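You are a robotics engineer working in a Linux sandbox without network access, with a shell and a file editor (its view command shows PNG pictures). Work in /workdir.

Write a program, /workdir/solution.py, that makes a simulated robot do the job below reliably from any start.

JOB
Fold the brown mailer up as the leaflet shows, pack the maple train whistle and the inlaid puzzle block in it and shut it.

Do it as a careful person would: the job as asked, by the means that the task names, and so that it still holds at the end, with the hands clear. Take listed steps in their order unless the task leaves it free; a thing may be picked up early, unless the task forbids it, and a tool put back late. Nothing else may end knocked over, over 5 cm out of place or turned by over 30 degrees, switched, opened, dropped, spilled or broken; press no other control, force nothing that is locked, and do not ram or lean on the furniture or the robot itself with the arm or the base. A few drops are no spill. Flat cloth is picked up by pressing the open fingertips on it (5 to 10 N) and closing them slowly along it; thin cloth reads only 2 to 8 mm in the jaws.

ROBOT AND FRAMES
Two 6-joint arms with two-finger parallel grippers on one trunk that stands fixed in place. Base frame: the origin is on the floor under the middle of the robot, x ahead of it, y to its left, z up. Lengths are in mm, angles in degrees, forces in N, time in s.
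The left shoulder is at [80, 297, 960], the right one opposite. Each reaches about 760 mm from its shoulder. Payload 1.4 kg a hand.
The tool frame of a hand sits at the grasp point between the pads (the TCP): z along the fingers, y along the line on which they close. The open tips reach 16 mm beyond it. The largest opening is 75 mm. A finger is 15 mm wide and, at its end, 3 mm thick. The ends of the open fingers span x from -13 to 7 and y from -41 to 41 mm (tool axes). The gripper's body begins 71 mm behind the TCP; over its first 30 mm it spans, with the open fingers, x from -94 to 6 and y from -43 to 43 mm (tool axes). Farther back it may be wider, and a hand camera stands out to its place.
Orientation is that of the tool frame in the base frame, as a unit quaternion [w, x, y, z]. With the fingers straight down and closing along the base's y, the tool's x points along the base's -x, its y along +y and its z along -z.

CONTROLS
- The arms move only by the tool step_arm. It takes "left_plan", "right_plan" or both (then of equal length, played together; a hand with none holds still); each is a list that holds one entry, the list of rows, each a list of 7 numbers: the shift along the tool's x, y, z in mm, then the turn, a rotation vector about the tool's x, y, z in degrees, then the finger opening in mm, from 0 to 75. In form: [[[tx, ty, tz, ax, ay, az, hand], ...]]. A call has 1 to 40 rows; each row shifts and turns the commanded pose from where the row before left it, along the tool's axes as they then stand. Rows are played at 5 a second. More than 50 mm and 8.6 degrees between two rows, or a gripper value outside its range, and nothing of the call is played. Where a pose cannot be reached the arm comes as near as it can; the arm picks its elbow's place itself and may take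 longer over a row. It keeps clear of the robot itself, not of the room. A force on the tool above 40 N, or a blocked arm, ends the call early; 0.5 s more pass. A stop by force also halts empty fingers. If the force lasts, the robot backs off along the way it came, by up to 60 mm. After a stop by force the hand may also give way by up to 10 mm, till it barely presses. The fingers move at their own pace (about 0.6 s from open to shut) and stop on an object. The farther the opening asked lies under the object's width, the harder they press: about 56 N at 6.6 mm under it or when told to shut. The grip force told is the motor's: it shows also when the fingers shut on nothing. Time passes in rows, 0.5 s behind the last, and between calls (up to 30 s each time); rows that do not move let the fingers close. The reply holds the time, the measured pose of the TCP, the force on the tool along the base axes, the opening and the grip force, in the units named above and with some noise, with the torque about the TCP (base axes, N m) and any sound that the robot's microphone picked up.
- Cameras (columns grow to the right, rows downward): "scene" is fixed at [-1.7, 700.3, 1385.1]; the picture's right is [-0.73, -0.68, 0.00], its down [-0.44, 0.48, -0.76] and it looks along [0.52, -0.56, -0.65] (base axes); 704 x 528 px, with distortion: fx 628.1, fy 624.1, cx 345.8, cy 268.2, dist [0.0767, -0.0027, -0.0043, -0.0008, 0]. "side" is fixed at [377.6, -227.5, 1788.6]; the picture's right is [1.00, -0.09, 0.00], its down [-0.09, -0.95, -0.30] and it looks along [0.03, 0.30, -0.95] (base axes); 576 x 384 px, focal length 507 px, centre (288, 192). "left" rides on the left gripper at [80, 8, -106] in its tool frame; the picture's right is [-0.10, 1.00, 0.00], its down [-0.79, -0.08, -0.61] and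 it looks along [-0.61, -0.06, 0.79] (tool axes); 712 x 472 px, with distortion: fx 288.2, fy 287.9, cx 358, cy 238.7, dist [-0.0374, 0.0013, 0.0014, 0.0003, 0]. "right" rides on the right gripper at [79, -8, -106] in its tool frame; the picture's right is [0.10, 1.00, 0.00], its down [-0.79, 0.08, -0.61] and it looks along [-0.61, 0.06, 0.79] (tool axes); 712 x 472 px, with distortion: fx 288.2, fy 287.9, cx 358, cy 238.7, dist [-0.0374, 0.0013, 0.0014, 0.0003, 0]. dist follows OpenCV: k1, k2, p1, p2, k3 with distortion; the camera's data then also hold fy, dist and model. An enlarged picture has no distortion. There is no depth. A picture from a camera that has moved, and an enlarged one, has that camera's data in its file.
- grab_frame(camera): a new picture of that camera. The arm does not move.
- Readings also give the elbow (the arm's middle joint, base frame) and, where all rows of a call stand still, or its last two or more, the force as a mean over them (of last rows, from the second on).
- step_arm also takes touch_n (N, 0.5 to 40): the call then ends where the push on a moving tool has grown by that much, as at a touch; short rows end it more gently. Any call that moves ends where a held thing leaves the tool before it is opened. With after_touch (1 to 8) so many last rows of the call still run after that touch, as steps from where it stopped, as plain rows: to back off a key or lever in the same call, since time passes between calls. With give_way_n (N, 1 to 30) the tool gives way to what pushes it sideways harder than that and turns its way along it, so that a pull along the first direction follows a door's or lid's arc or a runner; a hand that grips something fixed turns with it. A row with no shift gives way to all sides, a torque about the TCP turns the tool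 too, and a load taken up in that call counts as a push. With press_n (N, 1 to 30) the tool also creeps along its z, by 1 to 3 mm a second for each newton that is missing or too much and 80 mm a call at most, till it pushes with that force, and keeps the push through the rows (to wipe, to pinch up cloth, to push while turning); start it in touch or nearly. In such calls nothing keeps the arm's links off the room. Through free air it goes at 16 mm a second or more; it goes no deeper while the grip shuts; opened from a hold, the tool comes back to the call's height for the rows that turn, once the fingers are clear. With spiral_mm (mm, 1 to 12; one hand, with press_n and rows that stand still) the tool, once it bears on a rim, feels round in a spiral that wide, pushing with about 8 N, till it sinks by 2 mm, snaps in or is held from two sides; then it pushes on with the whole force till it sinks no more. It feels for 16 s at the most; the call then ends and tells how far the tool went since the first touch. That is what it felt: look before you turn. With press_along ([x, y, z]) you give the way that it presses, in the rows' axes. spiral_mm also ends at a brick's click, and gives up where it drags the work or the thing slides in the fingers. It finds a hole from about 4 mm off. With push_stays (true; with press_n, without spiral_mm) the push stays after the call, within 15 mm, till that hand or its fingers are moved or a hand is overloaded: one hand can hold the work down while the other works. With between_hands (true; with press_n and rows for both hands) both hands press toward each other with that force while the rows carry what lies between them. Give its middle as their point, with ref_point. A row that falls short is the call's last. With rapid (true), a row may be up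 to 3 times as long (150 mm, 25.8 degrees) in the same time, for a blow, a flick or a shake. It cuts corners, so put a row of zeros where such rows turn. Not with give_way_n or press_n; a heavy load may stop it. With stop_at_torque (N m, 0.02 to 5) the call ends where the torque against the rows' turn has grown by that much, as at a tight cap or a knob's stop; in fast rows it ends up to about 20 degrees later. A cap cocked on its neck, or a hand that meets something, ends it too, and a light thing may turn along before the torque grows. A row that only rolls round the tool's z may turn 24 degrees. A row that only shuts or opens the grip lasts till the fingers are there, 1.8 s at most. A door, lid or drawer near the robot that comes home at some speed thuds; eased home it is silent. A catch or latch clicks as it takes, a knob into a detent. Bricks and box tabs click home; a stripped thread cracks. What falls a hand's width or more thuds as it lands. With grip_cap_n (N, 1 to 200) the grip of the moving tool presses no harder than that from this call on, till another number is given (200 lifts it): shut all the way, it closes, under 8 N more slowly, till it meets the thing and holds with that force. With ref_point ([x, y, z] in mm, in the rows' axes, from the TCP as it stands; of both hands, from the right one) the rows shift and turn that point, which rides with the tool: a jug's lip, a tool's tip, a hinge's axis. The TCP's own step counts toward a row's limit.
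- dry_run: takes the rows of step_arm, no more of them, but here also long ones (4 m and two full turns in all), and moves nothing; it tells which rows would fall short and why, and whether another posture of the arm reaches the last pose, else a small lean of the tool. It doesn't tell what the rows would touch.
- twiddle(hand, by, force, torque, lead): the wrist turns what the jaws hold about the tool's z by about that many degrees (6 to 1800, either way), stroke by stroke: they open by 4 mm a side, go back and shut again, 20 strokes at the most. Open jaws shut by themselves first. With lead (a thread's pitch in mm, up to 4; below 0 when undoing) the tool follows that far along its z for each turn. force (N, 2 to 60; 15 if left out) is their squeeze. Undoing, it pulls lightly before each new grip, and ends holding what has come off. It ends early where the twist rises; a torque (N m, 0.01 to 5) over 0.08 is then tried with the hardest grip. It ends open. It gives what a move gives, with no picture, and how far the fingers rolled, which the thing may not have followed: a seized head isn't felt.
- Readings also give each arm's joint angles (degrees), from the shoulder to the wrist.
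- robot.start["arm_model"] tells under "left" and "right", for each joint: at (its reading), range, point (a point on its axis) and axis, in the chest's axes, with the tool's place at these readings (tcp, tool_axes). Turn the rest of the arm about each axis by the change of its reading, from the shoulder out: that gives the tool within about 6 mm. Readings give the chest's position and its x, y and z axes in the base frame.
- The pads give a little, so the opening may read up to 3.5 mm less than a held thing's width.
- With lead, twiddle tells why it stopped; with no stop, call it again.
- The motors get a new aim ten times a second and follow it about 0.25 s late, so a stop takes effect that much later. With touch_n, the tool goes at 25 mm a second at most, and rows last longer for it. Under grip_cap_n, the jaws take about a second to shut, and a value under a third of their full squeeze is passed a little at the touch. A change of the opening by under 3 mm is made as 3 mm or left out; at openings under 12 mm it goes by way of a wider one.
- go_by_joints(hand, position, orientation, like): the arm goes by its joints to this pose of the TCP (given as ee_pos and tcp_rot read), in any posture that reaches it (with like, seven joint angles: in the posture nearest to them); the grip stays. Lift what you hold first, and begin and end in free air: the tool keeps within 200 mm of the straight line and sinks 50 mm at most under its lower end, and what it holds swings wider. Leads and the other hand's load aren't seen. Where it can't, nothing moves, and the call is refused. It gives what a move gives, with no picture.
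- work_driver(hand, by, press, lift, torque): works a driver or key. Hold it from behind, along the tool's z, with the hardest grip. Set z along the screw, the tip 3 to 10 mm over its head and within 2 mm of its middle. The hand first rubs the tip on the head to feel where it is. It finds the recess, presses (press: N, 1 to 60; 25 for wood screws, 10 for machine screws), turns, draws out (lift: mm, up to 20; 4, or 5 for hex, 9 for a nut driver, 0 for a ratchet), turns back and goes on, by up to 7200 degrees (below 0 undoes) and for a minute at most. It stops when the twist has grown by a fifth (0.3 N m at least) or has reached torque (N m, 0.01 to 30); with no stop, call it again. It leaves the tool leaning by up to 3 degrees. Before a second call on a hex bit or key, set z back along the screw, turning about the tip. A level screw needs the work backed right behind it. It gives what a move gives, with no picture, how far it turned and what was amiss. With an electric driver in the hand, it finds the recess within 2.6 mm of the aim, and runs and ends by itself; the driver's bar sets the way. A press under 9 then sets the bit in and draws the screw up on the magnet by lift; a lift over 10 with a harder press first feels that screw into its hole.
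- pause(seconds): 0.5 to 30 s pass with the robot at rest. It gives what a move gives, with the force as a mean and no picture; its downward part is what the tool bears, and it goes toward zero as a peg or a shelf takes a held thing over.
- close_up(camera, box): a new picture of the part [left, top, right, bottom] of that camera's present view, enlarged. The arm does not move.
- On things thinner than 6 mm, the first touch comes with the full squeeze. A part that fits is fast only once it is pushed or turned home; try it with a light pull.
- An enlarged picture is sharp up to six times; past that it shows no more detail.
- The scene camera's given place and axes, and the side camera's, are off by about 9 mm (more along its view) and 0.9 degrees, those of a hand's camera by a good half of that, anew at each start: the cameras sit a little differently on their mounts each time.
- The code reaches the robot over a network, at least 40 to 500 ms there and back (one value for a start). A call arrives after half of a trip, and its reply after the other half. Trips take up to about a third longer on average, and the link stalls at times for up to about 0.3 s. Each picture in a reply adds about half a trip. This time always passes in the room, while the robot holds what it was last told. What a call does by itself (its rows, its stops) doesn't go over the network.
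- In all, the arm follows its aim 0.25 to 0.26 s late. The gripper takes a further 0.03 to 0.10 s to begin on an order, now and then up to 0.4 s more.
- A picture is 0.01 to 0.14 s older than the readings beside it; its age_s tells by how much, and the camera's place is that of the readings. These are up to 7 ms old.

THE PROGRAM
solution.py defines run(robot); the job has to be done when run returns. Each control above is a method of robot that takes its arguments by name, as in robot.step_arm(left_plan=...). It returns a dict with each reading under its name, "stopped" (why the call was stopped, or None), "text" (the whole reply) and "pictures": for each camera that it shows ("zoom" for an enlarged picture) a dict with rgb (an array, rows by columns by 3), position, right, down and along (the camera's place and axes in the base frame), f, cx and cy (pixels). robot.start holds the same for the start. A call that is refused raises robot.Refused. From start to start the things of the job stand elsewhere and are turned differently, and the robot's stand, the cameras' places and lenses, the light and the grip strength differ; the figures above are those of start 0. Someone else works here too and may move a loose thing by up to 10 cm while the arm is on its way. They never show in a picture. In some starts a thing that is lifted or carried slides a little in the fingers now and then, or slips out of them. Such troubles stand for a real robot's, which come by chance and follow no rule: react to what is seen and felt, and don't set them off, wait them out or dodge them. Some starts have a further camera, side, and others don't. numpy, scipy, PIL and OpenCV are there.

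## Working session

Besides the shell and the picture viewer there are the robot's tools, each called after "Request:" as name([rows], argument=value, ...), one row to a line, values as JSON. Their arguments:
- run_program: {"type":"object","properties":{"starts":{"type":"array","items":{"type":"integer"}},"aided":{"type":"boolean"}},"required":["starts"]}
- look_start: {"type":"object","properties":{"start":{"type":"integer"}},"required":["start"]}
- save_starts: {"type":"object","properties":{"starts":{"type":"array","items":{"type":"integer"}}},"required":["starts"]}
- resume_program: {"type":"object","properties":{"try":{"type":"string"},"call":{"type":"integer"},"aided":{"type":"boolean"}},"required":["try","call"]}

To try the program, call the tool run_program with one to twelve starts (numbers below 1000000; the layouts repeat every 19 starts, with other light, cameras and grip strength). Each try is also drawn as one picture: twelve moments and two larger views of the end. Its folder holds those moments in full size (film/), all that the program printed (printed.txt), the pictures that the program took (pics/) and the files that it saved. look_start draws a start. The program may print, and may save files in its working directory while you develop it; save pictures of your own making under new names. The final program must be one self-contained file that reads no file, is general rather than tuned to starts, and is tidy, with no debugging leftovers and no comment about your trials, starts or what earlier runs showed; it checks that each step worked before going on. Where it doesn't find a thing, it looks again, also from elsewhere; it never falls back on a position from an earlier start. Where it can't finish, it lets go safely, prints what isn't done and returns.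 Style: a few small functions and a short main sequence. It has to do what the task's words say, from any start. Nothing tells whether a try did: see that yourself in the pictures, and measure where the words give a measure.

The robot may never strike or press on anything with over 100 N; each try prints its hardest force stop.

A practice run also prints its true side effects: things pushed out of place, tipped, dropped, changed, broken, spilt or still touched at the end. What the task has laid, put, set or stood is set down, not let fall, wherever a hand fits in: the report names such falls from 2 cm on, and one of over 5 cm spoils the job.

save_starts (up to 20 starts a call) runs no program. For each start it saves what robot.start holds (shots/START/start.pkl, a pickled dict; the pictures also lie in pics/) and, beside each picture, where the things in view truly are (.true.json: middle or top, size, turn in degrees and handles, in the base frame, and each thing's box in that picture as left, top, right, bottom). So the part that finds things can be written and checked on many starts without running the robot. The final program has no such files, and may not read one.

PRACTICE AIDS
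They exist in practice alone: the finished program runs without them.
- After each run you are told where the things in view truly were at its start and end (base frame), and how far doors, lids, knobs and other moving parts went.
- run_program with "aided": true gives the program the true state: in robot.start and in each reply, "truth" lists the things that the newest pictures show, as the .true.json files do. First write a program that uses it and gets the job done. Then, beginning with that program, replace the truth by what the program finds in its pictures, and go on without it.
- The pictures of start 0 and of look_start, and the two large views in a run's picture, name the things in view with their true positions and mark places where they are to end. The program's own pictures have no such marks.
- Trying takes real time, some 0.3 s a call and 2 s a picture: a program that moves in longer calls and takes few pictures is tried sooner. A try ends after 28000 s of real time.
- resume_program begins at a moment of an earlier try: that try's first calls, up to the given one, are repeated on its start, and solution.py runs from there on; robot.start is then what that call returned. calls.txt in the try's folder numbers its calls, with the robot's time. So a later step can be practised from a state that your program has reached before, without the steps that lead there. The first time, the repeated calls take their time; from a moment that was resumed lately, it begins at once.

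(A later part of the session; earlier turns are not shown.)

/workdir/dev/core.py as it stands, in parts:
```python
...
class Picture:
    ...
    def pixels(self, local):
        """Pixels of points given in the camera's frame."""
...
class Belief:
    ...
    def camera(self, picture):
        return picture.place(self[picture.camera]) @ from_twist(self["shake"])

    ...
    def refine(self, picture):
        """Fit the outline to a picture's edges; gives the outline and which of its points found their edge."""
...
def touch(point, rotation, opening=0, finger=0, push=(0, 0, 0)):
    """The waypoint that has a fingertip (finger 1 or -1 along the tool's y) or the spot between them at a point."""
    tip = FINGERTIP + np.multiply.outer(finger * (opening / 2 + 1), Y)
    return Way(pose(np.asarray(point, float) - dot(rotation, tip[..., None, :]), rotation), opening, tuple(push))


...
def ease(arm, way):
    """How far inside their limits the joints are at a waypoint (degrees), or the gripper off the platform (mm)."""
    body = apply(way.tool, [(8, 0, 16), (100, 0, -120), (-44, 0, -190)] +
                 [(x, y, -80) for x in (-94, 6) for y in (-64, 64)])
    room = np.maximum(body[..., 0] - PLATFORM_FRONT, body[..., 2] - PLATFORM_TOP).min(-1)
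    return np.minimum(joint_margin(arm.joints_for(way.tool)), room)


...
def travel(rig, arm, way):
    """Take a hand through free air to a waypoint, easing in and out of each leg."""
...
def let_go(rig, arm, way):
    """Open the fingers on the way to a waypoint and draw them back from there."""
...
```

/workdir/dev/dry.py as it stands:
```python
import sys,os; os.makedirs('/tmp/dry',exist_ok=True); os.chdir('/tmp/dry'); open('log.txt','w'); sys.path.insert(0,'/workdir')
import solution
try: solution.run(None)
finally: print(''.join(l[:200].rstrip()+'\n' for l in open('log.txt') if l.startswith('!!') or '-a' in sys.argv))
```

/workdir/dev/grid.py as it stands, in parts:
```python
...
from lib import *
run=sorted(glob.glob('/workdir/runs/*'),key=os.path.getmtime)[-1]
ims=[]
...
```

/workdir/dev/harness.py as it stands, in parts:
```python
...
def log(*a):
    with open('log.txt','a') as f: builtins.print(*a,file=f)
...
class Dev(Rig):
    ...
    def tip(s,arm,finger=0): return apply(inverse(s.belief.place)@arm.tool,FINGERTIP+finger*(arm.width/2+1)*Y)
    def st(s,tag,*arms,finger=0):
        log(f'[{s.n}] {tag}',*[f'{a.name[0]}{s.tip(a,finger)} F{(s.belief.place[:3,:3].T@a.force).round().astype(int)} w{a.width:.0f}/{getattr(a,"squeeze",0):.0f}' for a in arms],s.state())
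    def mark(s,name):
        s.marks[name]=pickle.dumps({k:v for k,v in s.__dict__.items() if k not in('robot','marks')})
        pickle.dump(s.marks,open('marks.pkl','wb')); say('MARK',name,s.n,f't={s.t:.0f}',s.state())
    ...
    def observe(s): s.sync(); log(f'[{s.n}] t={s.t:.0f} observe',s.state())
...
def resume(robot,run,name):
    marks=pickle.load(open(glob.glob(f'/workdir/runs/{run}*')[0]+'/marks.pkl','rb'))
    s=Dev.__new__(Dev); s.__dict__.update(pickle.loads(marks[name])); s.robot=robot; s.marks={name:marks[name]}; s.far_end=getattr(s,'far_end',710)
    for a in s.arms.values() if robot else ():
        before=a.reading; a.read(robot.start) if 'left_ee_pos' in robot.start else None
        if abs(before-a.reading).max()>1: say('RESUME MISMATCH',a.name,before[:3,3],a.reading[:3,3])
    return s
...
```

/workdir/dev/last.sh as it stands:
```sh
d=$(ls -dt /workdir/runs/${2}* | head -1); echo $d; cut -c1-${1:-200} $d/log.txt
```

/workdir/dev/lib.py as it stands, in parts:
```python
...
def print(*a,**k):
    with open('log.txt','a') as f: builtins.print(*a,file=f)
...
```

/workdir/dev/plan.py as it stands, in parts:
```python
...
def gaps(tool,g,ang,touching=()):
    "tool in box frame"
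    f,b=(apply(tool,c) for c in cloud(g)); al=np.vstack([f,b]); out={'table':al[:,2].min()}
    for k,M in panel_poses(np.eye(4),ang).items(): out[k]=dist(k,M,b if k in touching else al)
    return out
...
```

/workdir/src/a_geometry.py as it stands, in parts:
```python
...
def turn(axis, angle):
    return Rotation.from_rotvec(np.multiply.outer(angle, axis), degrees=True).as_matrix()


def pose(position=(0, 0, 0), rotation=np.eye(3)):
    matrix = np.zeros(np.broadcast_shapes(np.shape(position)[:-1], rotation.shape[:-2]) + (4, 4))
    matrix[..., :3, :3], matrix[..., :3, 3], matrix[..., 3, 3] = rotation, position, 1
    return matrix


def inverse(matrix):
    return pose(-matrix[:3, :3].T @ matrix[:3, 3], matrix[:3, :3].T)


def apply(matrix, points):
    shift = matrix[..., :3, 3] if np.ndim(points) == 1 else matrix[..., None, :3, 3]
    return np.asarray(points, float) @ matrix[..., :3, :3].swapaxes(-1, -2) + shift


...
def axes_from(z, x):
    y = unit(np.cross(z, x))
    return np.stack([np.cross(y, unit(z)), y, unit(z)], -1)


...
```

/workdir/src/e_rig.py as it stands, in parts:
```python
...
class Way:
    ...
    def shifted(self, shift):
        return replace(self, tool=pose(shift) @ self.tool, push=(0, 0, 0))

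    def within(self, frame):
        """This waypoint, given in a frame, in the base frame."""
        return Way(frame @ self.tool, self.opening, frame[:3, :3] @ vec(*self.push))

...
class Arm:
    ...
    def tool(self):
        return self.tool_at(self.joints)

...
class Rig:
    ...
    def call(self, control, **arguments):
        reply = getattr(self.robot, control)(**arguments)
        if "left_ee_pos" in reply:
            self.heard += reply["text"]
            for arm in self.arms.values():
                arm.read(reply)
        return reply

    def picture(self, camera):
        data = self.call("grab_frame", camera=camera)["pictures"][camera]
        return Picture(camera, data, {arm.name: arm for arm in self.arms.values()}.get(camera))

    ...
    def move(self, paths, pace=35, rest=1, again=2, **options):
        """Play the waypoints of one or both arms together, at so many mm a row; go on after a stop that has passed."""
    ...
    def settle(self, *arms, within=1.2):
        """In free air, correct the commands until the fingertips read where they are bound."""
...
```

```bash
cd /workdir; cat > solution.py <<'EOF'
import sys; sys.path.insert(0,'/workdir/dev')
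from plan import *
def run(robot):
    rig=resume(robot,'046','shut'); L,R=rig.left,rig.right
    let_go(rig,R,R.way); rig.observe()
    P=rig.belief.place
    # camera straight above the right slots and tabs
    for k,(y,h) in enumerate(((-92,150),(-222,150))):
        rot=turn(Z,rig.belief['place'][2]+60)@aim(0,115)
        cam=apply(P,(10,y,h)); way=Way(pose(cam-rot@HAND_CAMERA,rot),0)
        log(ease(R,way),rig.gaps(R,way,15))
        travel(rig,R,way); rig.settle(R)
        pic=rig.picture('right')
        if robot:
            rig.belief.refine(pic) if 0 else None
            cam=rig.belief.camera(pic); c=pic.pixels(apply(inverse(cam),apply(P,(0,y,3))))
            box=[int(c[0]-135),int(c[1]-90),int(c[0]+135),int(c[1]+90)]; log(box)
            box=np.clip(box,0,[711,471,711,471]).tolist()
            z=rig.call('close_up',camera='right',box=box)['pictures']['zoom']
            pickle.dump((z,cam,pic.nominal,P),open(f'zoom{k}.pkl','wb'))
EOF
python3 dev/dry.py -a
```

```text
[230] away r[-57.9 -64.9  62.5] F[-2 -2  3] w32/53 F=89 B=84 LO=90 LT=70 LI=110 Lf=90 Lb=90 RO=1 RT=1 RI=2 Rf=79 Rb=-1 | [420. 184.  14.] z741 t0
[230] t=763 observe F=89 B=84 LO=90 LT=70 LI=110 Lf=90 Lb=90 RO=1 RT=1 RI=2 Rf=79 Rb=-1 | [420. 184.  14.] z741 t0
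-16.087708895043207 {'base': (0.9, 'f+', [-4, 0, 16]), 'B': (-1.5, 'f-', [-55, -3, -64]), 'lid': (-1.5, 'f-', [-16, -26, -60]), 'table': (3.9, 'f+'), 'tuck': (-1.4, 'motor', [-21, -6, -195])}
[231] come r[-146.4 -195.4  -60.5] F[-2 -2  3] w0/53 F=89 B=84 LO=90 LT=70 LI=110 Lf=90 Lb=90 RO=1 RT=1 RI=2 Rf=79 Rb=-1 | [420. 184.  14.] z741 t0
-15.568057492585794 {'B': (-1.4, 'plate', [-94, 22, -80]), 'lid': (-1.1, 'motor', [-70, 15, -136]), 'RT': (14.9, 'f+', [-27, 6, -9]), 'RI': (-1.5, 'f+', [-6, 0, 14]), 'Rb': (-1.5, 'f+', [-79, 12, -71]
[232] come r[-107.6 -269.   -56.5] F[-2 -2  3] w0/53 F=89 B=84 LO=90 LT=70 LI=110 Lf=90 Lb=90 RO=1 RT=1 RI=2 Rf=79 Rb=-1 | [420. 184.  14.] z741 t0
```

```bash
cd /workdir; cat > solution.py <<'EOF'
import sys; sys.path.insert(0,'/workdir/dev')
from plan import *
def run(robot):
    rig=resume(robot,'020','cal'); L,R=rig.left,rig.right
    P=rig.belief.place
    for k,y in enumerate((92,222)):
        rot=turn(Z,rig.belief['place'][2])@aim(0,100)
        way=Way(pose(apply(P,(-30,y,170))-rot@HAND_CAMERA,rot),75)
        log(ease(L,way),rig.gaps(L,way,25))
        travel(rig,L,way); rig.settle(L)
        pic=rig.picture('left')
        if robot:
            rig.belief.refine(pic); P=rig.belief.place
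            cam=rig.belief.camera(pic); c=pic.pixels(apply(inverse(cam),apply(P,(0,y,3))))
            box=[int(c[0]-135),int(c[1]-100),int(c[0]+135),int(c[1]+100)]; log(box)
            box=np.clip(box,0,[711,471,711,471]).tolist()
            z=rig.call('close_up',camera='left',box=box)['pictures']['zoom']
            pickle.dump((z,cam,pic.nominal,P),open(f'zoom{k}.pkl','wb'))
EOF
python3 dev/dry.py -a
```

```text
29.009535741198448 {}
[28] come l[22.7 92.  37.3] F[1 0 0] w75/0  | [409. 166.   8.] z741 t0
30.122410722366894 {}
[29] come l[ 22.7 222.   37.3] F[1 0 0] w75/0  | [409. 166.   8.] z741 t0
```

Request:
resume_program(try="020_start9", call=27, aided=true)

```text
start 9: the program ran to its end; ended at 84 s after 14 calls; force stops 0; side effects: none; picture: runs/047_start9/film.png
truly, at the start (base frame, mm): brown mailer middle [409.0, 166.0, 741.0], turned -82.0 degrees; maple train whistle middle [441.0, -247.0, 752.0], turned -82.0 degrees; brown mailer inside top [413.0, 167.0, 743.0], turned -82.0 degrees; inlaid puzzle block middle [528.0, -239.0, 752.0], turned -89.0 degrees; brown mailer front wall middle [322.0, 154.0, 741.0], turned to 0.0 degrees (shut 90.0, open 0.0); brown mailer right front ear middle [340.0, 34.0, 741.0], turned to -0.0 degrees (shut 90.0, open 0.0); brown mailer left front ear middle [305.0, 274.0, 741.0], turned to -0.0 degrees (shut 90.0, open 0.0); brown mailer right outer wall middle [427.0, 40.0, 741.0], turned to -0.0 degrees (shut 90.0, open 0.0); brown mailer right wall top middle [432.0, 7.0, 741.0], turned to 0.0 degrees (shut 90.0, open 0.0); brown mailer left outer wall middle [390.0, 293.0, 741.0], turned to -0.0 degrees (shut 90.0, open 0.0); brown mailer back wall middle [497.0, 179.0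, 741.0], turned to -0.0 degrees (shut 90.0, open 0.0); brown mailer right inner wall middle [437.0, -25.0, 741.0], turned to 0.0 degrees (shut 90.0, open 0.0); brown mailer left wall top middle [386.0, 326.0, 741.0], turned to 0.0 degrees (shut 90.0, open 0.0); brown mailer right back ear middle [513.0, 59.0, 741.0], turned to 0.0 degrees (shut 90.0, open 0.0); brown mailer left inner wall middle [381.0, 357.0, 741.0], turned to 0.0 degrees (shut 90.0, open 0.0); brown mailer left back ear middle [478.0, 299.0, 741.0], turned to 0.0 degrees (shut 90.0, open 0.0)
truly, at the end (base frame, mm): brown mailer middle [409.0, 166.0, 741.0], turned -82.0 degrees; maple train whistle middle [441.0, -247.0, 752.0], turned -82.0 degrees; brown mailer inside top [413.0, 167.0, 743.0], turned -82.0 degrees; inlaid puzzle block middle [528.0, -239.0, 752.0], turned -89.0 degrees; brown mailer left inner wall middle [381.0, 357.0, 741.0], turned to 0.0 degrees (shut 90.0, open 0.0); brown mailer left wall top middle [386.0, 326.0, 741.0], turned to 0.0 degrees (shut 90.0, open 0.0); brown mailer left outer wall middle [390.0, 293.0, 741.0], turned to -0.0 degrees (shut 90.0, open 0.0); brown mailer left back ear middle [478.0, 299.0, 741.0], turned to 0.0 degrees (shut 90.0, open 0.0); brown mailer left front ear middle [305.0, 274.0, 741.0], turned to -0.0 degrees (shut 90.0, open 0.0); brown mailer left lid wing middle [568.0, 300.0, 741.0], turned to 0.0 degrees (shut 90.0, open 0.0); brown mailer back wall middle [497.0, 179.0, 741.0], turned to -0.0 degrees (shut 90.0, open 0.0); brown mailer front wall middle [322.0, 154.0, 741.0], turned to 0.0 degrees (shut 90.0, open 0.0); brown mailer lid middle [582.0, 192.0, 741.0], turned to -0.0 degrees (shut 90.0, open 0.0); brown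 mailer tuck flap middle [665.0, 204.0, 741.0], turned to -0.0 degrees (shut 90.0, open 0.0); brown mailer right back ear middle [513.0, 59.0, 741.0], turned to 0.0 degrees (shut 90.0, open 0.0); brown mailer right outer wall middle [427.0, 40.0, 741.0], turned to -0.0 degrees (shut 90.0, open 0.0)
truly, parts that move: brown mailer front wall turns from 90 (shut) to 0 (open) degrees: 0 at the start, 0 to 0 on the way, 0 at the end; brown mailer right front ear turns from 90 (shut) to 0 (open) degrees: -0 at the start, -0 to -0 on the way, -0 at the end; brown mailer left front ear turns from 90 (shut) to 0 (open) degrees: -0 at the start, -0 to -0 on the way, -0 at the end; brown mailer right outer wall turns from 90 (shut) to 0 (open) degrees: -0 at the start, -0 to -0 on the way, -0 at the end; brown mailer right wall top turns from 90 (shut) to 0 (open) degrees: 0 at the start, 0 to 0 on the way, 0 at the end; brown mailer left outer wall turns from 90 (shut) to 0 (open) degrees: -0 at the start, -0 to -0 on the way, -0 at the end; brown mailer back wall turns from 90 (shut) to 0 (open) degrees: -0 at the start, -0 to -0 on the way, -0 at the end; brown mailer right inner wall turns from 90 (shut) to 0 (open) degrees: 0 at the start, 0 to 0 on the way, 0 at the end
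```

```bash
cd /workdir/dev; cat > t21.py <<'EOF'
from plan import *
d=sorted(glob.glob('/workdir/runs/*'))[-1]; ims=[]
for k,y0 in enumerate((92,222)):
    z,cam,nom,P=pickle.load(open(f'{d}/zoom{k}.pkl','rb'))
    zp=cam@inverse(nom)@pose(z['position'],axes_from(vec(*z['along']),vec(*z['right'])))
    xs=np.arange(-65,65,.1); ys=y0+np.arange(12,-12,-.1); G=np.stack([*np.meshgrid(xs,ys),np.full((len(ys),len(xs)),3.)],-1)
    l=apply(inverse(zp)@P,G.reshape(-1,3)).reshape(G.shape); u=z['cx']+z['f']*l[...,0]/l[...,2]; v=z['cy']+z['f']*l[...,1]/l[...,2]
    im=cv2.remap(np.ascontiguousarray(z['rgb'][...,::-1]),u.astype('f'),v.astype('f'),cv2.INTER_CUBIC)
    for y in range(y0-10,y0+11,2):
        r=int((y0+12-y)*10); cv2.line(im,(640,r),(660,r),(0,0,255),1); cv2.putText(im,str(y),(662,r+4),0,.4,(0,0,255))
        for c in (150,1130): cv2.line(im,(c,r),(c+20,r),(0,0,255),1)
    for x in range(-60,61,10): cv2.line(im,((x+65)*10,0),((x+65)*10,12),(0,0,255),1); cv2.putText(im,str(x),((x+65)*10-8,26),0,.4,(0,0,255))
    ims.append(im); print(apply(inverse(P),zp[:3,3]))
cv2.imwrite('/workdir/my/slot.png',np.vstack(ims))
EOF
python3 t21.py
```

```text
[-34.7  98.4 171.7]
[-33.8 229.1 176.4]
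```

View /workdir/my/slot.png

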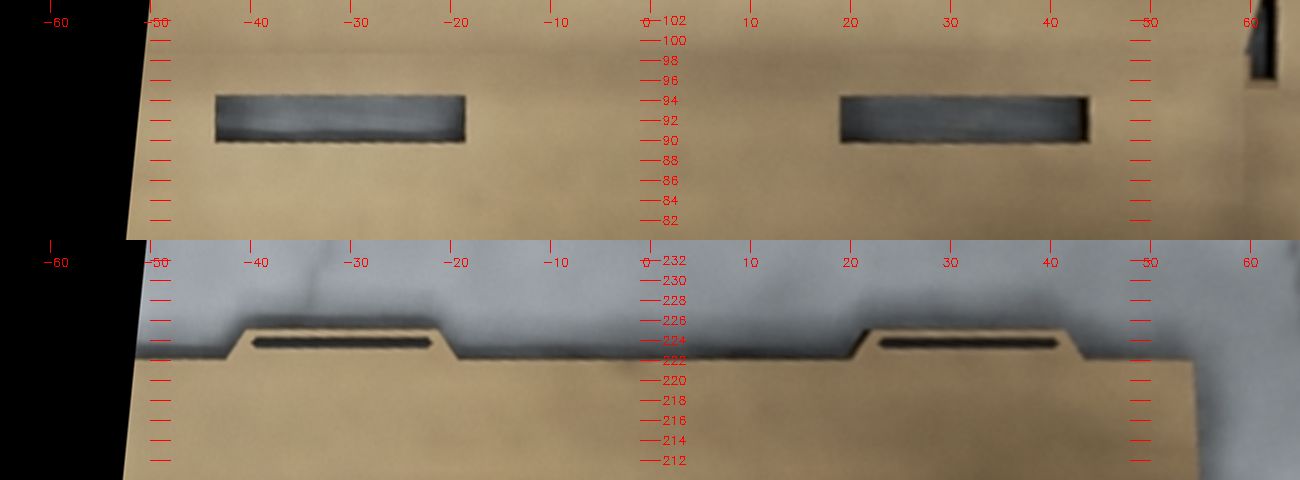

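```bash
cd /workdir; cat > solution.py <<'EOF'
import sys; sys.path.insert(0,'/workdir/dev')
from plan import *
def run(robot):
    rig=resume(robot,'046','shut'); L,R=rig.left,rig.right
    side=1; W,H=L,R; P=rig.belief.place
    def way(z,lean,w,pitch,inward=1.5,down=0): return touch((-5,side*100.5,z),turn(X,-side*lean)@aim(0,pitch),w,side,(0,-side*inward,-down)).within(P)
    for tag,w in (('o14',way(10,0,14,70)),('o20',way(12,0,20,70)),('o26',way(20,0,26,70)),('up',way(42,0,32,70)),('l25',way(44,25,32,72)),('l52',way(44,52,32,75)),('down',way(31,52,32,75)),
                  *[(f'p{f}',way(31,52,32,75,1,f)) for f in (5,10,15,20)],('off',way(40,52,32,75,0,0))):
        rig.move({W:[w]},pace=6,rest=3); rig.st(tag,W,finger=side)
    rig.move({W:[W.way.shifted(-50*W.way.tool[:3,2]+15*Z)]},pace=8,rest=8); rig.st('out',W)
    rig.mark('side')
EOF
python3 dev/dry.py
```

```text
MARK side 241 t=763 F=89 B=84 LO=90 LT=70 LI=110 Lf=90 Lb=90 RO=1 RT=1 RI=2 Rf=79 Rb=-1 | [420. 184.  14.] z741 t0
```

Request:
resume_program(try="046_start9", call=228, aided=true)

```text
start 9: the program ran to its end; ended at 792 s after 14 calls; force stops 0; side effects: toy mailer front is still touched; picture: runs/048_start9/film.png
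truly, at the start (base frame, mm): brown mailer middle [409.0, 166.0, 741.0], turned -82.0 degrees; maple train whistle middle [441.0, -247.0, 752.0], turned -82.0 degrees; brown mailer inside top [413.0, 167.0, 743.0], turned -82.0 degrees; inlaid puzzle block middle [528.0, -239.0, 752.0], turned -89.0 degrees; brown mailer front wall middle [322.0, 154.0, 741.0], turned to 0.0 degrees (shut 90.0, open 0.0); brown mailer right front ear middle [340.0, 34.0, 741.0], turned to -0.0 degrees (shut 90.0, open 0.0); brown mailer left front ear middle [305.0, 274.0, 741.0], turned to -0.0 degrees (shut 90.0, open 0.0); brown mailer right outer wall middle [427.0, 40.0, 741.0], turned to -0.0 degrees (shut 90.0, open 0.0); brown mailer right wall top middle [432.0, 7.0, 741.0], turned to 0.0 degrees (shut 90.0, open 0.0); brown mailer left outer wall middle [390.0, 293.0, 741.0], turned to -0.0 degrees (shut 90.0, open 0.0); brown mailer back wall middle [497.0, 179.0, 741.0], turned to -0.0 degrees (shut 90.0, open 0.0); brown mailer right inner wall middle [437.0, -25.0, 741.0], turned to 0.0 degrees (shut 90.0, open 0.0); brown mailer left wall top middle [386.0, 326.0, 741.0], turned to 0.0 degrees (shut 90.0, open 0.0); brown mailer right back ear middle [513.0, 59.0, 741.0], turned to 0.0 degrees (shut 90.0, open 0.0); brown mailer left inner wall middle [381.0, 357.0, 741.0], turned to 0.0 degrees (shut 90.0, open 0.0); brown mailer left back ear middle [478.0, 299.0, 741.0], turned to 0.0 degrees (shut 90.0, open 0.0)
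truly, at the end (base frame, mm): brown mailer middle [421.0, 184.0, 742.0], turned -76.0 degrees; maple train whistle middle [441.0, -247.0, 752.0], turned -82.0 degrees; brown mailer inside top [425.0, 185.0, 743.0], turned -76.0 degrees; inlaid puzzle block middle [528.0, -239.0, 752.0], turned -89.0 degrees; brown mailer front wall middle [363.0, 170.0, 771.0], turned to 88.5 degrees (shut 90.0, open 0.0); brown mailer left inner wall middle [395.0, 291.0, 809.0], turned to 58.7 degrees (shut 90.0, open 0.0); brown mailer right front ear middle [411.0, 79.0, 770.0], turned to 78.6 degrees (shut 90.0, open 0.0); brown mailer left wall top middle [389.0, 315.0, 791.0], turned to 40.3 degrees (shut 90.0, open 0.0); brown mailer left outer wall middle [394.0, 298.0, 765.0], turned to 51.3 degrees (shut 90.0, open 0.0); brown mailer left front ear middle [366.0, 268.0, 771.0], turned to 89.9 degrees (shut 90.0, open 0.0); brown mailer left back ear middle [436.0, 286.0, 774.0], turned to 88.8 degrees (shut 90.0, open 0.0); brown mailer left lid wing middle [473.0, 308.0, 857.0], turned to 0.1 degrees (shut 90.0, open 0.0); brown mailer right outer wall middle [451.0, 60.0, 742.0], turned to 0.6 degrees (shut 90.0, open 0.0); brown mailer back wall middle [483.0, 199.0, 771.0], turned to 79.9 degrees (shut 90.0, open 0.0); brown mailer right wall top middle [459.0, 28.0, 742.0], turned to 1.2 degrees (shut 90.0, open 0.0); brown mailer right back ear middle [512.0, 81.0, 769.0], turned to -0.6 degrees (shut 90.0, open 0.0)
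truly, parts that move: brown mailer front wall turns from 90 (shut) to 0 (open) degrees: 0 at the start, 0 to 89.5 on the way, 88.5 at the end; brown mailer right front ear turns from 90 (shut) to 0 (open) degrees: -0 at the start, -0 to 78.6 on the way, 78.6 at the end; brown mailer left front ear turns from 90 (shut) to 0 (open) degrees: -0 at the start, -0 to 91.1 on the way, 89.9 at the end; brown mailer right outer wall turns from 90 (shut) to 0 (open) degrees: -0 at the start, -0 to 2.3 on the way, 0.6 at the end; brown mailer right wall top turns from 90 (shut) to 0 (open) degrees: 0 at the start, 0 to 2.6 on the way, 1.2 at the end; brown mailer left outer wall turns from 90 (shut) to 0 (open) degrees: -0 at the start, -0 to 90.4 on the way, 51.3 at the end; brown mailer back wall turns from 90 (shut) to 0 (open) degrees: -0 at the start, -0 to 83.6 on the way, 79.9 at the end; brown mailer right inner wall turns from 90 (shut) to 0 (open) degrees: 0 at the start, -0.1 to 2.1 on the way, 2.1 at the end
MARK side 242 t=792 F=88 B=80 LO=51 LT=40 LI=59 Lf=90 Lb=89 RT=1 RI=2 Rf=79 | [421. 184.  14.] z742 t0
```

```bash
cd /workdir; sh dev/last.sh 130
```

```text
/workdir/runs/048_start9
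[229] o14 l[-4.5 97.  10.6] F[-2  1  0] w14/1 F=89 B=84 LO=90 LT=70 LI=104 Lf=90 Lb=90 RO=1 RT=1 RI=2 Rf=79 Rb=-1 | [420. 184.  14
[230] o20 l[-5.2 96.1 12.6] F[ 0  3 -1] w18/2 F=89 B=83 LO=89 LT=69 LI=101 Lf=90 Lb=89 RO=1 RT=1 RI=2 Rf=79 Rb=-1 | [420. 184.  14
[231] o26 l[-6.7 96.4 18.8] F[ 0  2 -2] w24/2 F=90 B=82 LO=90 LT=66 LI=97 Lf=90 Lb=91 RT=1 RI=2 Rf=79 Rb=-1 | [420. 184.  14.] z74
[232] up l[-9.5 97.5 40.3] F[ 0  1 -1] w32/1 F=88 B=80 LO=89 LT=56 LI=84 Lf=90 Lb=91 RT=1 RI=2 Rf=79 Rb=-1 | [420. 184.  14.] z742
[233] l25 l[-9.1 99.  43.7] F[-1  1  1] w32/1 F=88 B=80 LO=88 LT=48 LI=69 Lf=90 Lb=91 RT=1 RI=2 Rf=79 Rb=-1 | [420. 184.  14.] z74
[234] l52 l[-8.6 99.2 44.3] F[-2  0  1] w32/0 F=88 B=80 LO=90 LT=41 LI=59 Lf=90 Lb=91 RT=1 RI=2 Rf=79 Rb=-1 | [421. 184.  14.] z74
[235] down l[-8.2 98.3 35.8] F[-2  1  3] w32/1 F=88 B=80 LO=90 LT=46 LI=65 Lf=90 Lb=91 RT=1 RI=2 Rf=79 Rb=-1 | [421. 184.  14.] z7
[236] p5 l[ -8.  100.1  30.3] F[0 1 4] w32/2 F=88 B=80 LO=88 LT=58 LI=71 Lf=90 Lb=91 RT=1 RI=2 Rf=79 | [421. 184.  14.] z741 t0
[237] p10 l[ -7.6 101.7  27. ] F[0 1 8] w33/4 F=88 B=80 LO=87 LT=61 LI=71 Lf=90 Lb=89 RT=1 RI=2 Rf=79 | [421. 184.  14.] z741 t0
[238] p15 l[ -7.6 102.5  26. ] F[ 0  0 11] w33/5 F=88 B=80 LO=87 LT=62 LI=70 Lf=90 Lb=89 RT=1 RI=2 Rf=79 | [421. 184.  14.] z741 t
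[239] p20 l[ -7.6 102.6  24.4] F[ 0  0 14] w33/7 F=88 B=80 LO=87 LT=64 LI=69 Lf=90 Lb=89 RT=1 RI=2 Rf=79 | [421. 184.  14.] z741 t
   >> 240 stopped in row 5 (left hand): the held thing left the tool; the commanded pose is now the measured one
[241] off l[ -5.5 100.2  40.1] F[ 0  2 -1] w32/1 F=88 B=80 LO=87 LT=42 LI=61 Lf=90 Lb=89 RT=1 RI=2 Rf=79 | [421. 184.  13.] z742 t
[242] out l[-20.2 123.6 101. ] F[ 0  0 -1] w32/0 F=88 B=80 LO=51 LT=40 LI=59 Lf=90 Lb=89 RT=1 RI=2 Rf=79 | [421. 184.  14.] z742 t
MARK side 242 t=792 F=88 B=80 LO=51 LT=40 LI=59 Lf=90 Lb=89 RT=1 RI=2 Rf=79 | [421. 184.  14.] z742 t0
```

```bash
cd /workdir; cat > solution.py <<'EOF'
import sys; sys.path.insert(0,'/workdir/dev')
from plan import *
def run(robot):
    rig=resume(robot,'046','shut'); L,R=rig.left,rig.right
    side=1; W,H=L,R; P=rig.belief.place
    home=W.way
    for cap in (10,14,18):
        rig.move({W:[home]},rest=4,grip_cap_n=2)
        rig.move({W:[replace(home.shifted(7*Z),push=(0,0,2))]},pace=3,rest=3); rig.st('up',W)
        rig.move({W:[W.way.shifted(0*Z)]},rest=6,grip_cap_n=cap); rig.st(f'cap{cap}',W)
        for f in (1.6,2.1,2.6,3.0):
            rig.move({W:[replace(W.way,push=(0,0,-f*cap))]},rest=4,again=0); rig.st(f'press{f*cap:.0f}',W)
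            if rig.tip(W)[2]<9: break
        rig.move({W:[replace(home,push=(0,0,-5))]},rest=3)
    rig.move({W:[home]},rest=4,grip_cap_n=200)
    rig.move({W:[replace(home,opening=28),replace(home,opening=28).shifted(70*Z)]},pace=10); rig.st('out',W)
    rig.mark('side')
EOF
python3 dev/dry.py
```

```text
MARK side 254 t=763 F=89 B=84 LO=90 LT=70 LI=110 Lf=90 Lb=90 RO=1 RT=1 RI=2 Rf=79 Rb=-1 | [420. 184.  14.] z741 t0
```

Request:
resume_program(try="046_start9", call=228, aided=true)

```text
start 9: the program ran to its end; ended at 796 s after 18 calls; force stops 0; side effects: toy mailer front is still touched; picture: runs/049_start9/film.png
truly, at the start (base frame, mm): brown mailer middle [409.0, 166.0, 741.0], turned -82.0 degrees; maple train whistle middle [441.0, -247.0, 752.0], turned -82.0 degrees; brown mailer inside top [413.0, 167.0, 743.0], turned -82.0 degrees; inlaid puzzle block middle [528.0, -239.0, 752.0], turned -89.0 degrees; brown mailer front wall middle [322.0, 154.0, 741.0], turned to 0.0 degrees (shut 90.0, open 0.0); brown mailer right front ear middle [340.0, 34.0, 741.0], turned to -0.0 degrees (shut 90.0, open 0.0); brown mailer left front ear middle [305.0, 274.0, 741.0], turned to -0.0 degrees (shut 90.0, open 0.0); brown mailer right outer wall middle [427.0, 40.0, 741.0], turned to -0.0 degrees (shut 90.0, open 0.0); brown mailer right wall top middle [432.0, 7.0, 741.0], turned to 0.0 degrees (shut 90.0, open 0.0); brown mailer left outer wall middle [390.0, 293.0, 741.0], turned to -0.0 degrees (shut 90.0, open 0.0); brown mailer back wall middle [497.0, 179.0, 741.0], turned to -0.0 degrees (shut 90.0, open 0.0); brown mailer right inner wall middle [437.0, -25.0, 741.0], turned to 0.0 degrees (shut 90.0, open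 0.0); brown mailer left wall top middle [386.0, 326.0, 741.0], turned to 0.0 degrees (shut 90.0, open 0.0); brown mailer right back ear middle [513.0, 59.0, 741.0], turned to 0.0 degrees (shut 90.0, open 0.0); brown mailer left inner wall middle [381.0, 357.0, 741.0], turned to 0.0 degrees (shut 90.0, open 0.0); brown mailer left back ear middle [478.0, 299.0, 741.0], turned to 0.0 degrees (shut 90.0, open 0.0)
truly, at the end (base frame, mm): brown mailer middle [412.0, 188.0, 741.0], turned -75.0 degrees; maple train whistle middle [441.0, -247.0, 752.0], turned -82.0 degrees; brown mailer inside top [416.0, 189.0, 743.0], turned -75.0 degrees; inlaid puzzle block middle [528.0, -239.0, 752.0], turned -89.0 degrees; brown mailer left wall top middle [387.0, 280.0, 801.0], turned to 74.8 degrees (shut 90.0, open 0.0); brown mailer front wall middle [355.0, 173.0, 771.0], turned to 89.1 degrees (shut 90.0, open 0.0); brown mailer left inner wall middle [388.0, 276.0, 773.0], turned to 104.3 degrees (shut 90.0, open 0.0); brown mailer left outer wall middle [386.0, 283.0, 771.0], turned to 89.7 degrees (shut 90.0, open 0.0); brown mailer right front ear middle [406.0, 83.0, 770.0], turned to 78.6 degrees (shut 90.0, open 0.0); brown mailer left front ear middle [355.0, 271.0, 770.0], turned to 89.5 degrees (shut 90.0, open 0.0); brown mailer left back ear middle [422.0, 290.0, 773.0], turned to 89.5 degrees (shut 90.0, open 0.0); brown mailer left lid wing middle [454.0, 312.0, 858.0], turned to 0.1 degrees (shut 90.0, open 0.0); brown mailer right outer wall middle [446.0, 65.0, 742.0], turned to 0.7 degrees (shut 90.0, open 0.0); brown mailer lid middle [482.0, 207.0, 857.0], turned to -0.1 degrees (shut 90.0, open 0.0); brown mailer back wall middle [472.0, 205.0,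 771.0], turned to 83.4 degrees (shut 90.0, open 0.0); brown mailer right wall top middle [455.0, 33.0, 742.0], turned to 1.2 degrees (shut 90.0, open 0.0)
truly, parts that move: brown mailer front wall turns from 90 (shut) to 0 (open) degrees: 0 at the start, 0 to 89.6 on the way, 89.1 at the end; brown mailer right front ear turns from 90 (shut) to 0 (open) degrees: -0 at the start, -0 to 78.6 on the way, 78.6 at the end; brown mailer left front ear turns from 90 (shut) to 0 (open) degrees: -0 at the start, -0 to 89.7 on the way, 89.5 at the end; brown mailer right outer wall turns from 90 (shut) to 0 (open) degrees: -0 at the start, -0 to 0.7 on the way, 0.7 at the end; brown mailer right wall top turns from 90 (shut) to 0 (open) degrees: 0 at the start, 0 to 1.2 on the way, 1.2 at the end; brown mailer left outer wall turns from 90 (shut) to 0 (open) degrees: -0 at the start, -0 to 90.2 on the way, 89.7 at the end; brown mailer back wall turns from 90 (shut) to 0 (open) degrees: -0 at the start, -0 to 83.6 on the way, 83.4 at the end; brown mailer right inner wall turns from 90 (shut) to 0 (open) degrees: 0 at the start, 0 to 0 on the way, 0 at the end
MARK side 246 t=796 F=89 B=83 LO=90 LT=75 LI=104 Lf=90 Lb=90 RO=1 RT=1 RI=2 Rf=79 | [412. 188.  15.] z741 t0
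```

```bash
cd /workdir; sh dev/last.sh 130
```

```text
/workdir/runs/049_start9
[230] up l[-6.  94.8 13.9] F[ 1  0 -5] w9/5 F=89 B=84 LO=90 LT=70 LI=110 Lf=90 Lb=90 RO=1 RT=1 RI=2 Rf=79 Rb=-1 | [418. 186.  14.]
[231] cap10 l[-7.5 95.7 13.6] F[ 1  0 -4] w9/10 F=89 B=84 LO=90 LT=70 LI=110 Lf=90 Lb=90 RO=1 RT=1 RI=2 Rf=79 Rb=-1 | [417. 187.  
[232] press16 l[-14.9  96.4   9.5] F[2 0 9] w9/10 F=89 B=84 LO=90 LT=70 LI=110 Lf=90 Lb=90 RO=1 RT=1 RI=2 Rf=79 Rb=-1 | [414. 187.
[233] press21 l[-16.6  96.9   8.1] F[ 2  0 12] w9/10 F=89 B=84 LO=90 LT=71 LI=109 Lf=90 Lb=90 RO=1 RT=1 RI=2 Rf=79 Rb=-1 | [414. 1
[236] up l[-10.4  96.2  12. ] F[ 0  0 -5] w9/6 F=89 B=84 LO=90 LT=71 LI=109 Lf=90 Lb=90 RO=1 RT=1 RI=2 Rf=79 Rb=-1 | [415. 187.  1
[237] cap14 l[-10.4  96.2  12.1] F[ 1  0 -3] w9/14 F=89 B=84 LO=90 LT=71 LI=109 Lf=90 Lb=90 RO=1 RT=1 RI=2 Rf=79 Rb=-1 | [415. 187
[238] press22 l[-18.4  99.    7.4] F[ 2  0 16] w9/14 F=89 B=84 LO=90 LT=72 LI=108 Lf=90 Lb=90 RO=1 RT=1 RI=2 Rf=79 | [413. 188.  1
[241] up l[-10.4  96.4  12.5] F[ 1  0 -4] w9/6 F=90 B=84 LO=90 LT=73 LI=107 Lf=90 Lb=90 RO=1 RT=1 RI=2 Rf=79 | [415. 188.  15.] z7
[242] cap18 l[-10.7  96.6  12.3] F[ 1  0 -4] w9/15 F=90 B=84 LO=90 LT=73 LI=108 Lf=90 Lb=90 RO=1 RT=1 RI=2 Rf=79 | [415. 188.  15.
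[243] press29 l[-22.8 100.5   4.2] F[ 0  0 21] w9/15 F=89 B=84 LO=90 LT=75 LI=105 Lf=90 Lb=90 RO=1 RT=1 RI=2 Rf=79 | [411. 188.  1
[246] out l[-7.4 94.  77.2] F[-1  0 -1] w28/0 F=89 B=83 LO=90 LT=75 LI=104 Lf=90 Lb=90 RO=1 RT=1 RI=2 Rf=79 | [412. 188.  15.] z74
MARK side 246 t=796 F=89 B=83 LO=90 LT=75 LI=104 Lf=90 Lb=90 RO=1 RT=1 RI=2 Rf=79 | [412. 188.  15.] z741 t0
```

```bash
cd /workdir; cat > solution.py <<'EOF'
import sys; sys.path.insert(0,'/workdir/dev')
from plan import *
def run(robot):
    rig=resume(robot,'046','shut'); L,R=rig.left,rig.right
    side=1; W,H=L,R; P=rig.belief.place
    def way(lean,down,w=0,z=10): return touch((-4,side*94.5,z),turn(X,-side*lean)@aim(0,70),w,0,(0,0,-down)).within(P)
    for lean,down in ((0,8),(-4,10),(-8,12),(-12,14),(-16,16),(-20,16),(-24,16),(-10,10),(0,4)):
        rig.move({W:[way(lean,down)]},pace=6,rest=3); rig.st(f'{lean} {down} real {np.degrees((inverse(P)@W.tool)[1,2]):.1f}',W)
    rig.move({W:[way(0,0,28),way(0,0,28,85)]},pace=10); rig.st('out',W)
    rig.mark('side')
EOF
python3 dev/dry.py
```

```text
MARK side 238 t=763 F=89 B=84 LO=90 LT=70 LI=110 Lf=90 Lb=90 RO=1 RT=1 RI=2 Rf=79 Rb=-1 | [420. 184.  14.] z741 t0
```

Request:
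resume_program(try="046_start9", call=228, aided=true)

```text
start 9: the program ran to its end; ended at 781 s after 10 calls; force stops 0; side effects: toy mailer front is still touched; picture: runs/050_start9/film.png
truly, at the start (base frame, mm): brown mailer middle [409.0, 166.0, 741.0], turned -82.0 degrees; maple train whistle middle [441.0, -247.0, 752.0], turned -82.0 degrees; brown mailer inside top [413.0, 167.0, 743.0], turned -82.0 degrees; inlaid puzzle block middle [528.0, -239.0, 752.0], turned -89.0 degrees; brown mailer front wall middle [322.0, 154.0, 741.0], turned to 0.0 degrees (shut 90.0, open 0.0); brown mailer right front ear middle [340.0, 34.0, 741.0], turned to -0.0 degrees (shut 90.0, open 0.0); brown mailer left front ear middle [305.0, 274.0, 741.0], turned to -0.0 degrees (shut 90.0, open 0.0); brown mailer right outer wall middle [427.0, 40.0, 741.0], turned to -0.0 degrees (shut 90.0, open 0.0); brown mailer right wall top middle [432.0, 7.0, 741.0], turned to 0.0 degrees (shut 90.0, open 0.0); brown mailer left outer wall middle [390.0, 293.0, 741.0], turned to -0.0 degrees (shut 90.0, open 0.0); brown mailer back wall middle [497.0, 179.0, 741.0], turned to -0.0 degrees (shut 90.0, open 0.0); brown mailer right inner wall middle [437.0, -25.0, 741.0], turned to 0.0 degrees (shut 90.0, open 0.0); brown mailer left wall top middle [386.0, 326.0, 741.0], turned to 0.0 degrees (shut 90.0, open 0.0); brown mailer right back ear middle [513.0, 59.0, 741.0], turned to 0.0 degrees (shut 90.0, open 0.0); brown mailer left inner wall middle [381.0, 357.0, 741.0], turned to 0.0 degrees (shut 90.0, open 0.0); brown mailer left back ear middle [478.0, 299.0, 741.0], turned to 0.0 degrees (shut 90.0, open 0.0)
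truly, at the end (base frame, mm): brown mailer middle [421.0, 183.0, 742.0], turned -76.0 degrees; maple train whistle middle [441.0, -247.0, 752.0], turned -82.0 degrees; brown mailer inside top [424.0, 184.0, 743.0], turned -76.0 degrees; inlaid puzzle block middle [528.0, -239.0, 752.0], turned -89.0 degrees; brown mailer left wall top middle [398.0, 275.0, 801.0], turned to 79.0 degrees (shut 90.0, open 0.0); brown mailer front wall middle [363.0, 168.0, 771.0], turned to 88.6 degrees (shut 90.0, open 0.0); brown mailer right front ear middle [412.0, 77.0, 770.0], turned to 78.6 degrees (shut 90.0, open 0.0); brown mailer left inner wall middle [399.0, 271.0, 773.0], turned to 100.1 degrees (shut 90.0, open 0.0); brown mailer left outer wall middle [397.0, 278.0, 771.0], turned to 89.6 degrees (shut 90.0, open 0.0); brown mailer left front ear middle [365.0, 267.0, 770.0], turned to 89.5 degrees (shut 90.0, open 0.0); brown mailer left lid wing middle [457.0, 304.0, 859.0], turned to 0.1 degrees (shut 90.0, open 0.0); brown mailer left back ear middle [431.0, 283.0, 771.0], turned to 89.5 degrees (shut 90.0, open 0.0); brown mailer right outer wall middle [451.0, 58.0, 742.0], turned to 0.6 degrees (shut 90.0, open 0.0); brown mailer lid middle [483.0, 198.0, 858.0], turned to -0.8 degrees (shut 90.0, open 0.0); brown mailer back wall middle [479.0, 197.0, 771.0], turned to 87.6 degrees (shut 90.0, open 0.0); brown mailer right wall top middle [459.0, 27.0, 742.0], turned to 1.2 degrees (shut 90.0, open 0.0)
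truly, parts that move: brown mailer front wall turns from 90 (shut) to 0 (open) degrees: 0 at the start, 0 to 88.8 on the way, 88.6 at the end; brown mailer right front ear turns from 90 (shut) to 0 (open) degrees: -0 at the start, -0 to 78.6 on the way, 78.6 at the end; brown mailer left front ear turns from 90 (shut) to 0 (open) degrees: -0 at the start, -0 to 90 on the way, 89.5 at the end; brown mailer right outer wall turns from 90 (shut) to 0 (open) degrees: -0 at the start, -0 to 0.7 on the way, 0.6 at the end; brown mailer right wall top turns from 90 (shut) to 0 (open) degrees: 0 at the start, 0 to 1.2 on the way, 1.2 at the end; brown mailer left outer wall turns from 90 (shut) to 0 (open) degrees: -0 at the start, -0 to 90.5 on the way, 89.6 at the end; brown mailer back wall turns from 90 (shut) to 0 (open) degrees: -0 at the start, -0 to 87.6 on the way, 87.6 at the end; brown mailer right inner wall turns from 90 (shut) to 0 (open) degrees: 0 at the start, 0 to 0 on the way, 0 at the end
MARK side 238 t=781 F=89 B=88 lid=-1 LO=90 LT=79 LI=100 Lf=90 Lb=90 RT=1 RI=2 Rf=79 Rb=-1 | [421. 183.  14.] z742 t0
```

```bash
cd /workdir; sh dev/last.sh 170
```

```text
/workdir/runs/050_start9
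[229] 0 8 real -0.4 l[-5.4 93.6 10. ] F[-4  0  9] w8/49 F=88 B=84 LO=90 LT=70 LI=110 Lf=90 Lb=90 RO=1 RT=1 RI=2 Rf=79 Rb=-1 | [420. 184.  14.] z742 t0
[230] -4 10 real 2.4 l[-6.5 92.3  9.7] F[-3  4 11] w9/51 F=88 B=84 LO=90 LT=71 LI=109 Lf=90 Lb=90 RO=1 RT=1 RI=2 Rf=79 Rb=-1 | [420. 184.  14.] z741 t0
[231] -8 12 real 4.4 l[-6.3 91.3  9.4] F[-5 10 14] w9/52 F=88 B=84 LO=90 LT=74 LI=107 Lf=90 Lb=90 RO=1 RT=1 RI=2 Rf=79 Rb=-1 | [421. 183.  14.] z741 t0
[232] -12 14 real 5.5 l[-2.2 85.5  8.9] F[-1 13 15] w11/53 F=89 B=84 LO=90 LT=76 LI=104 Lf=90 Lb=90 RT=1 RI=2 Rf=79 Rb=-1 | [426. 179.  13.] z741 t0
   >> 233 heard: click, click
[233] -16 16 real 9.2 l[-2.7 85.9  8.3] F[-4 15 18] w14/53 F=89 B=84 LO=90 LT=81 LI=100 Lf=90 Lb=90 RT=1 RI=2 Rf=79 Rb=-1 | [427. 178.  13.] z741 t0
[234] -20 16 real 13.0 l[-2.4 87.3  7.5] F[-4 15 19] w18/53 F=89 B=84 LO=90 LT=82 LI=98 Lf=90 Lb=90 RT=1 RI=2 Rf=79 Rb=-1 | [427. 177.  13.] z741 t0
[235] -24 16 real 16.7 l[-2.7 88.1  7.3] F[-4 16 20] w22/53 F=89 B=84 LO=90 LT=84 LI=96 Lf=90 Lb=90 RT=1 RI=2 Rf=79 Rb=-1 | [427. 177.  13.] z741 t0
[236] -10 10 real 4.7 l[-2.6 84.4  8.2] F[2 7 7] w10/52 F=89 B=84 LO=90 LT=82 LI=98 Lf=90 Lb=90 RT=1 RI=2 Rf=79 Rb=-1 | [427. 177.  14.] z741 t0
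[237] 0 4 real -0.1 l[-6.1 92.1  8.8] F[ 2 -2  1] w8/45 F=89 B=86 LO=90 LT=80 LI=100 Lf=90 Lb=90 RT=1 RI=2 Rf=79 Rb=-1 | [421. 183.  14.] z742 t0
[238] out l[-7.3 92.2 84.7] F[ 1 -2 -2] w27/0 F=89 B=88 lid=-1 LO=90 LT=79 LI=100 Lf=90 Lb=90 RT=1 RI=2 Rf=79 Rb=-1 | [421. 183.  14.] z742 t0
MARK side 238 t=781 F=89 B=88 lid=-1 LO=90 LT=79 LI=100 Lf=90 Lb=90 RT=1 RI=2 Rf=79 Rb=-1 | [421. 183.  14.] z742 t0
```

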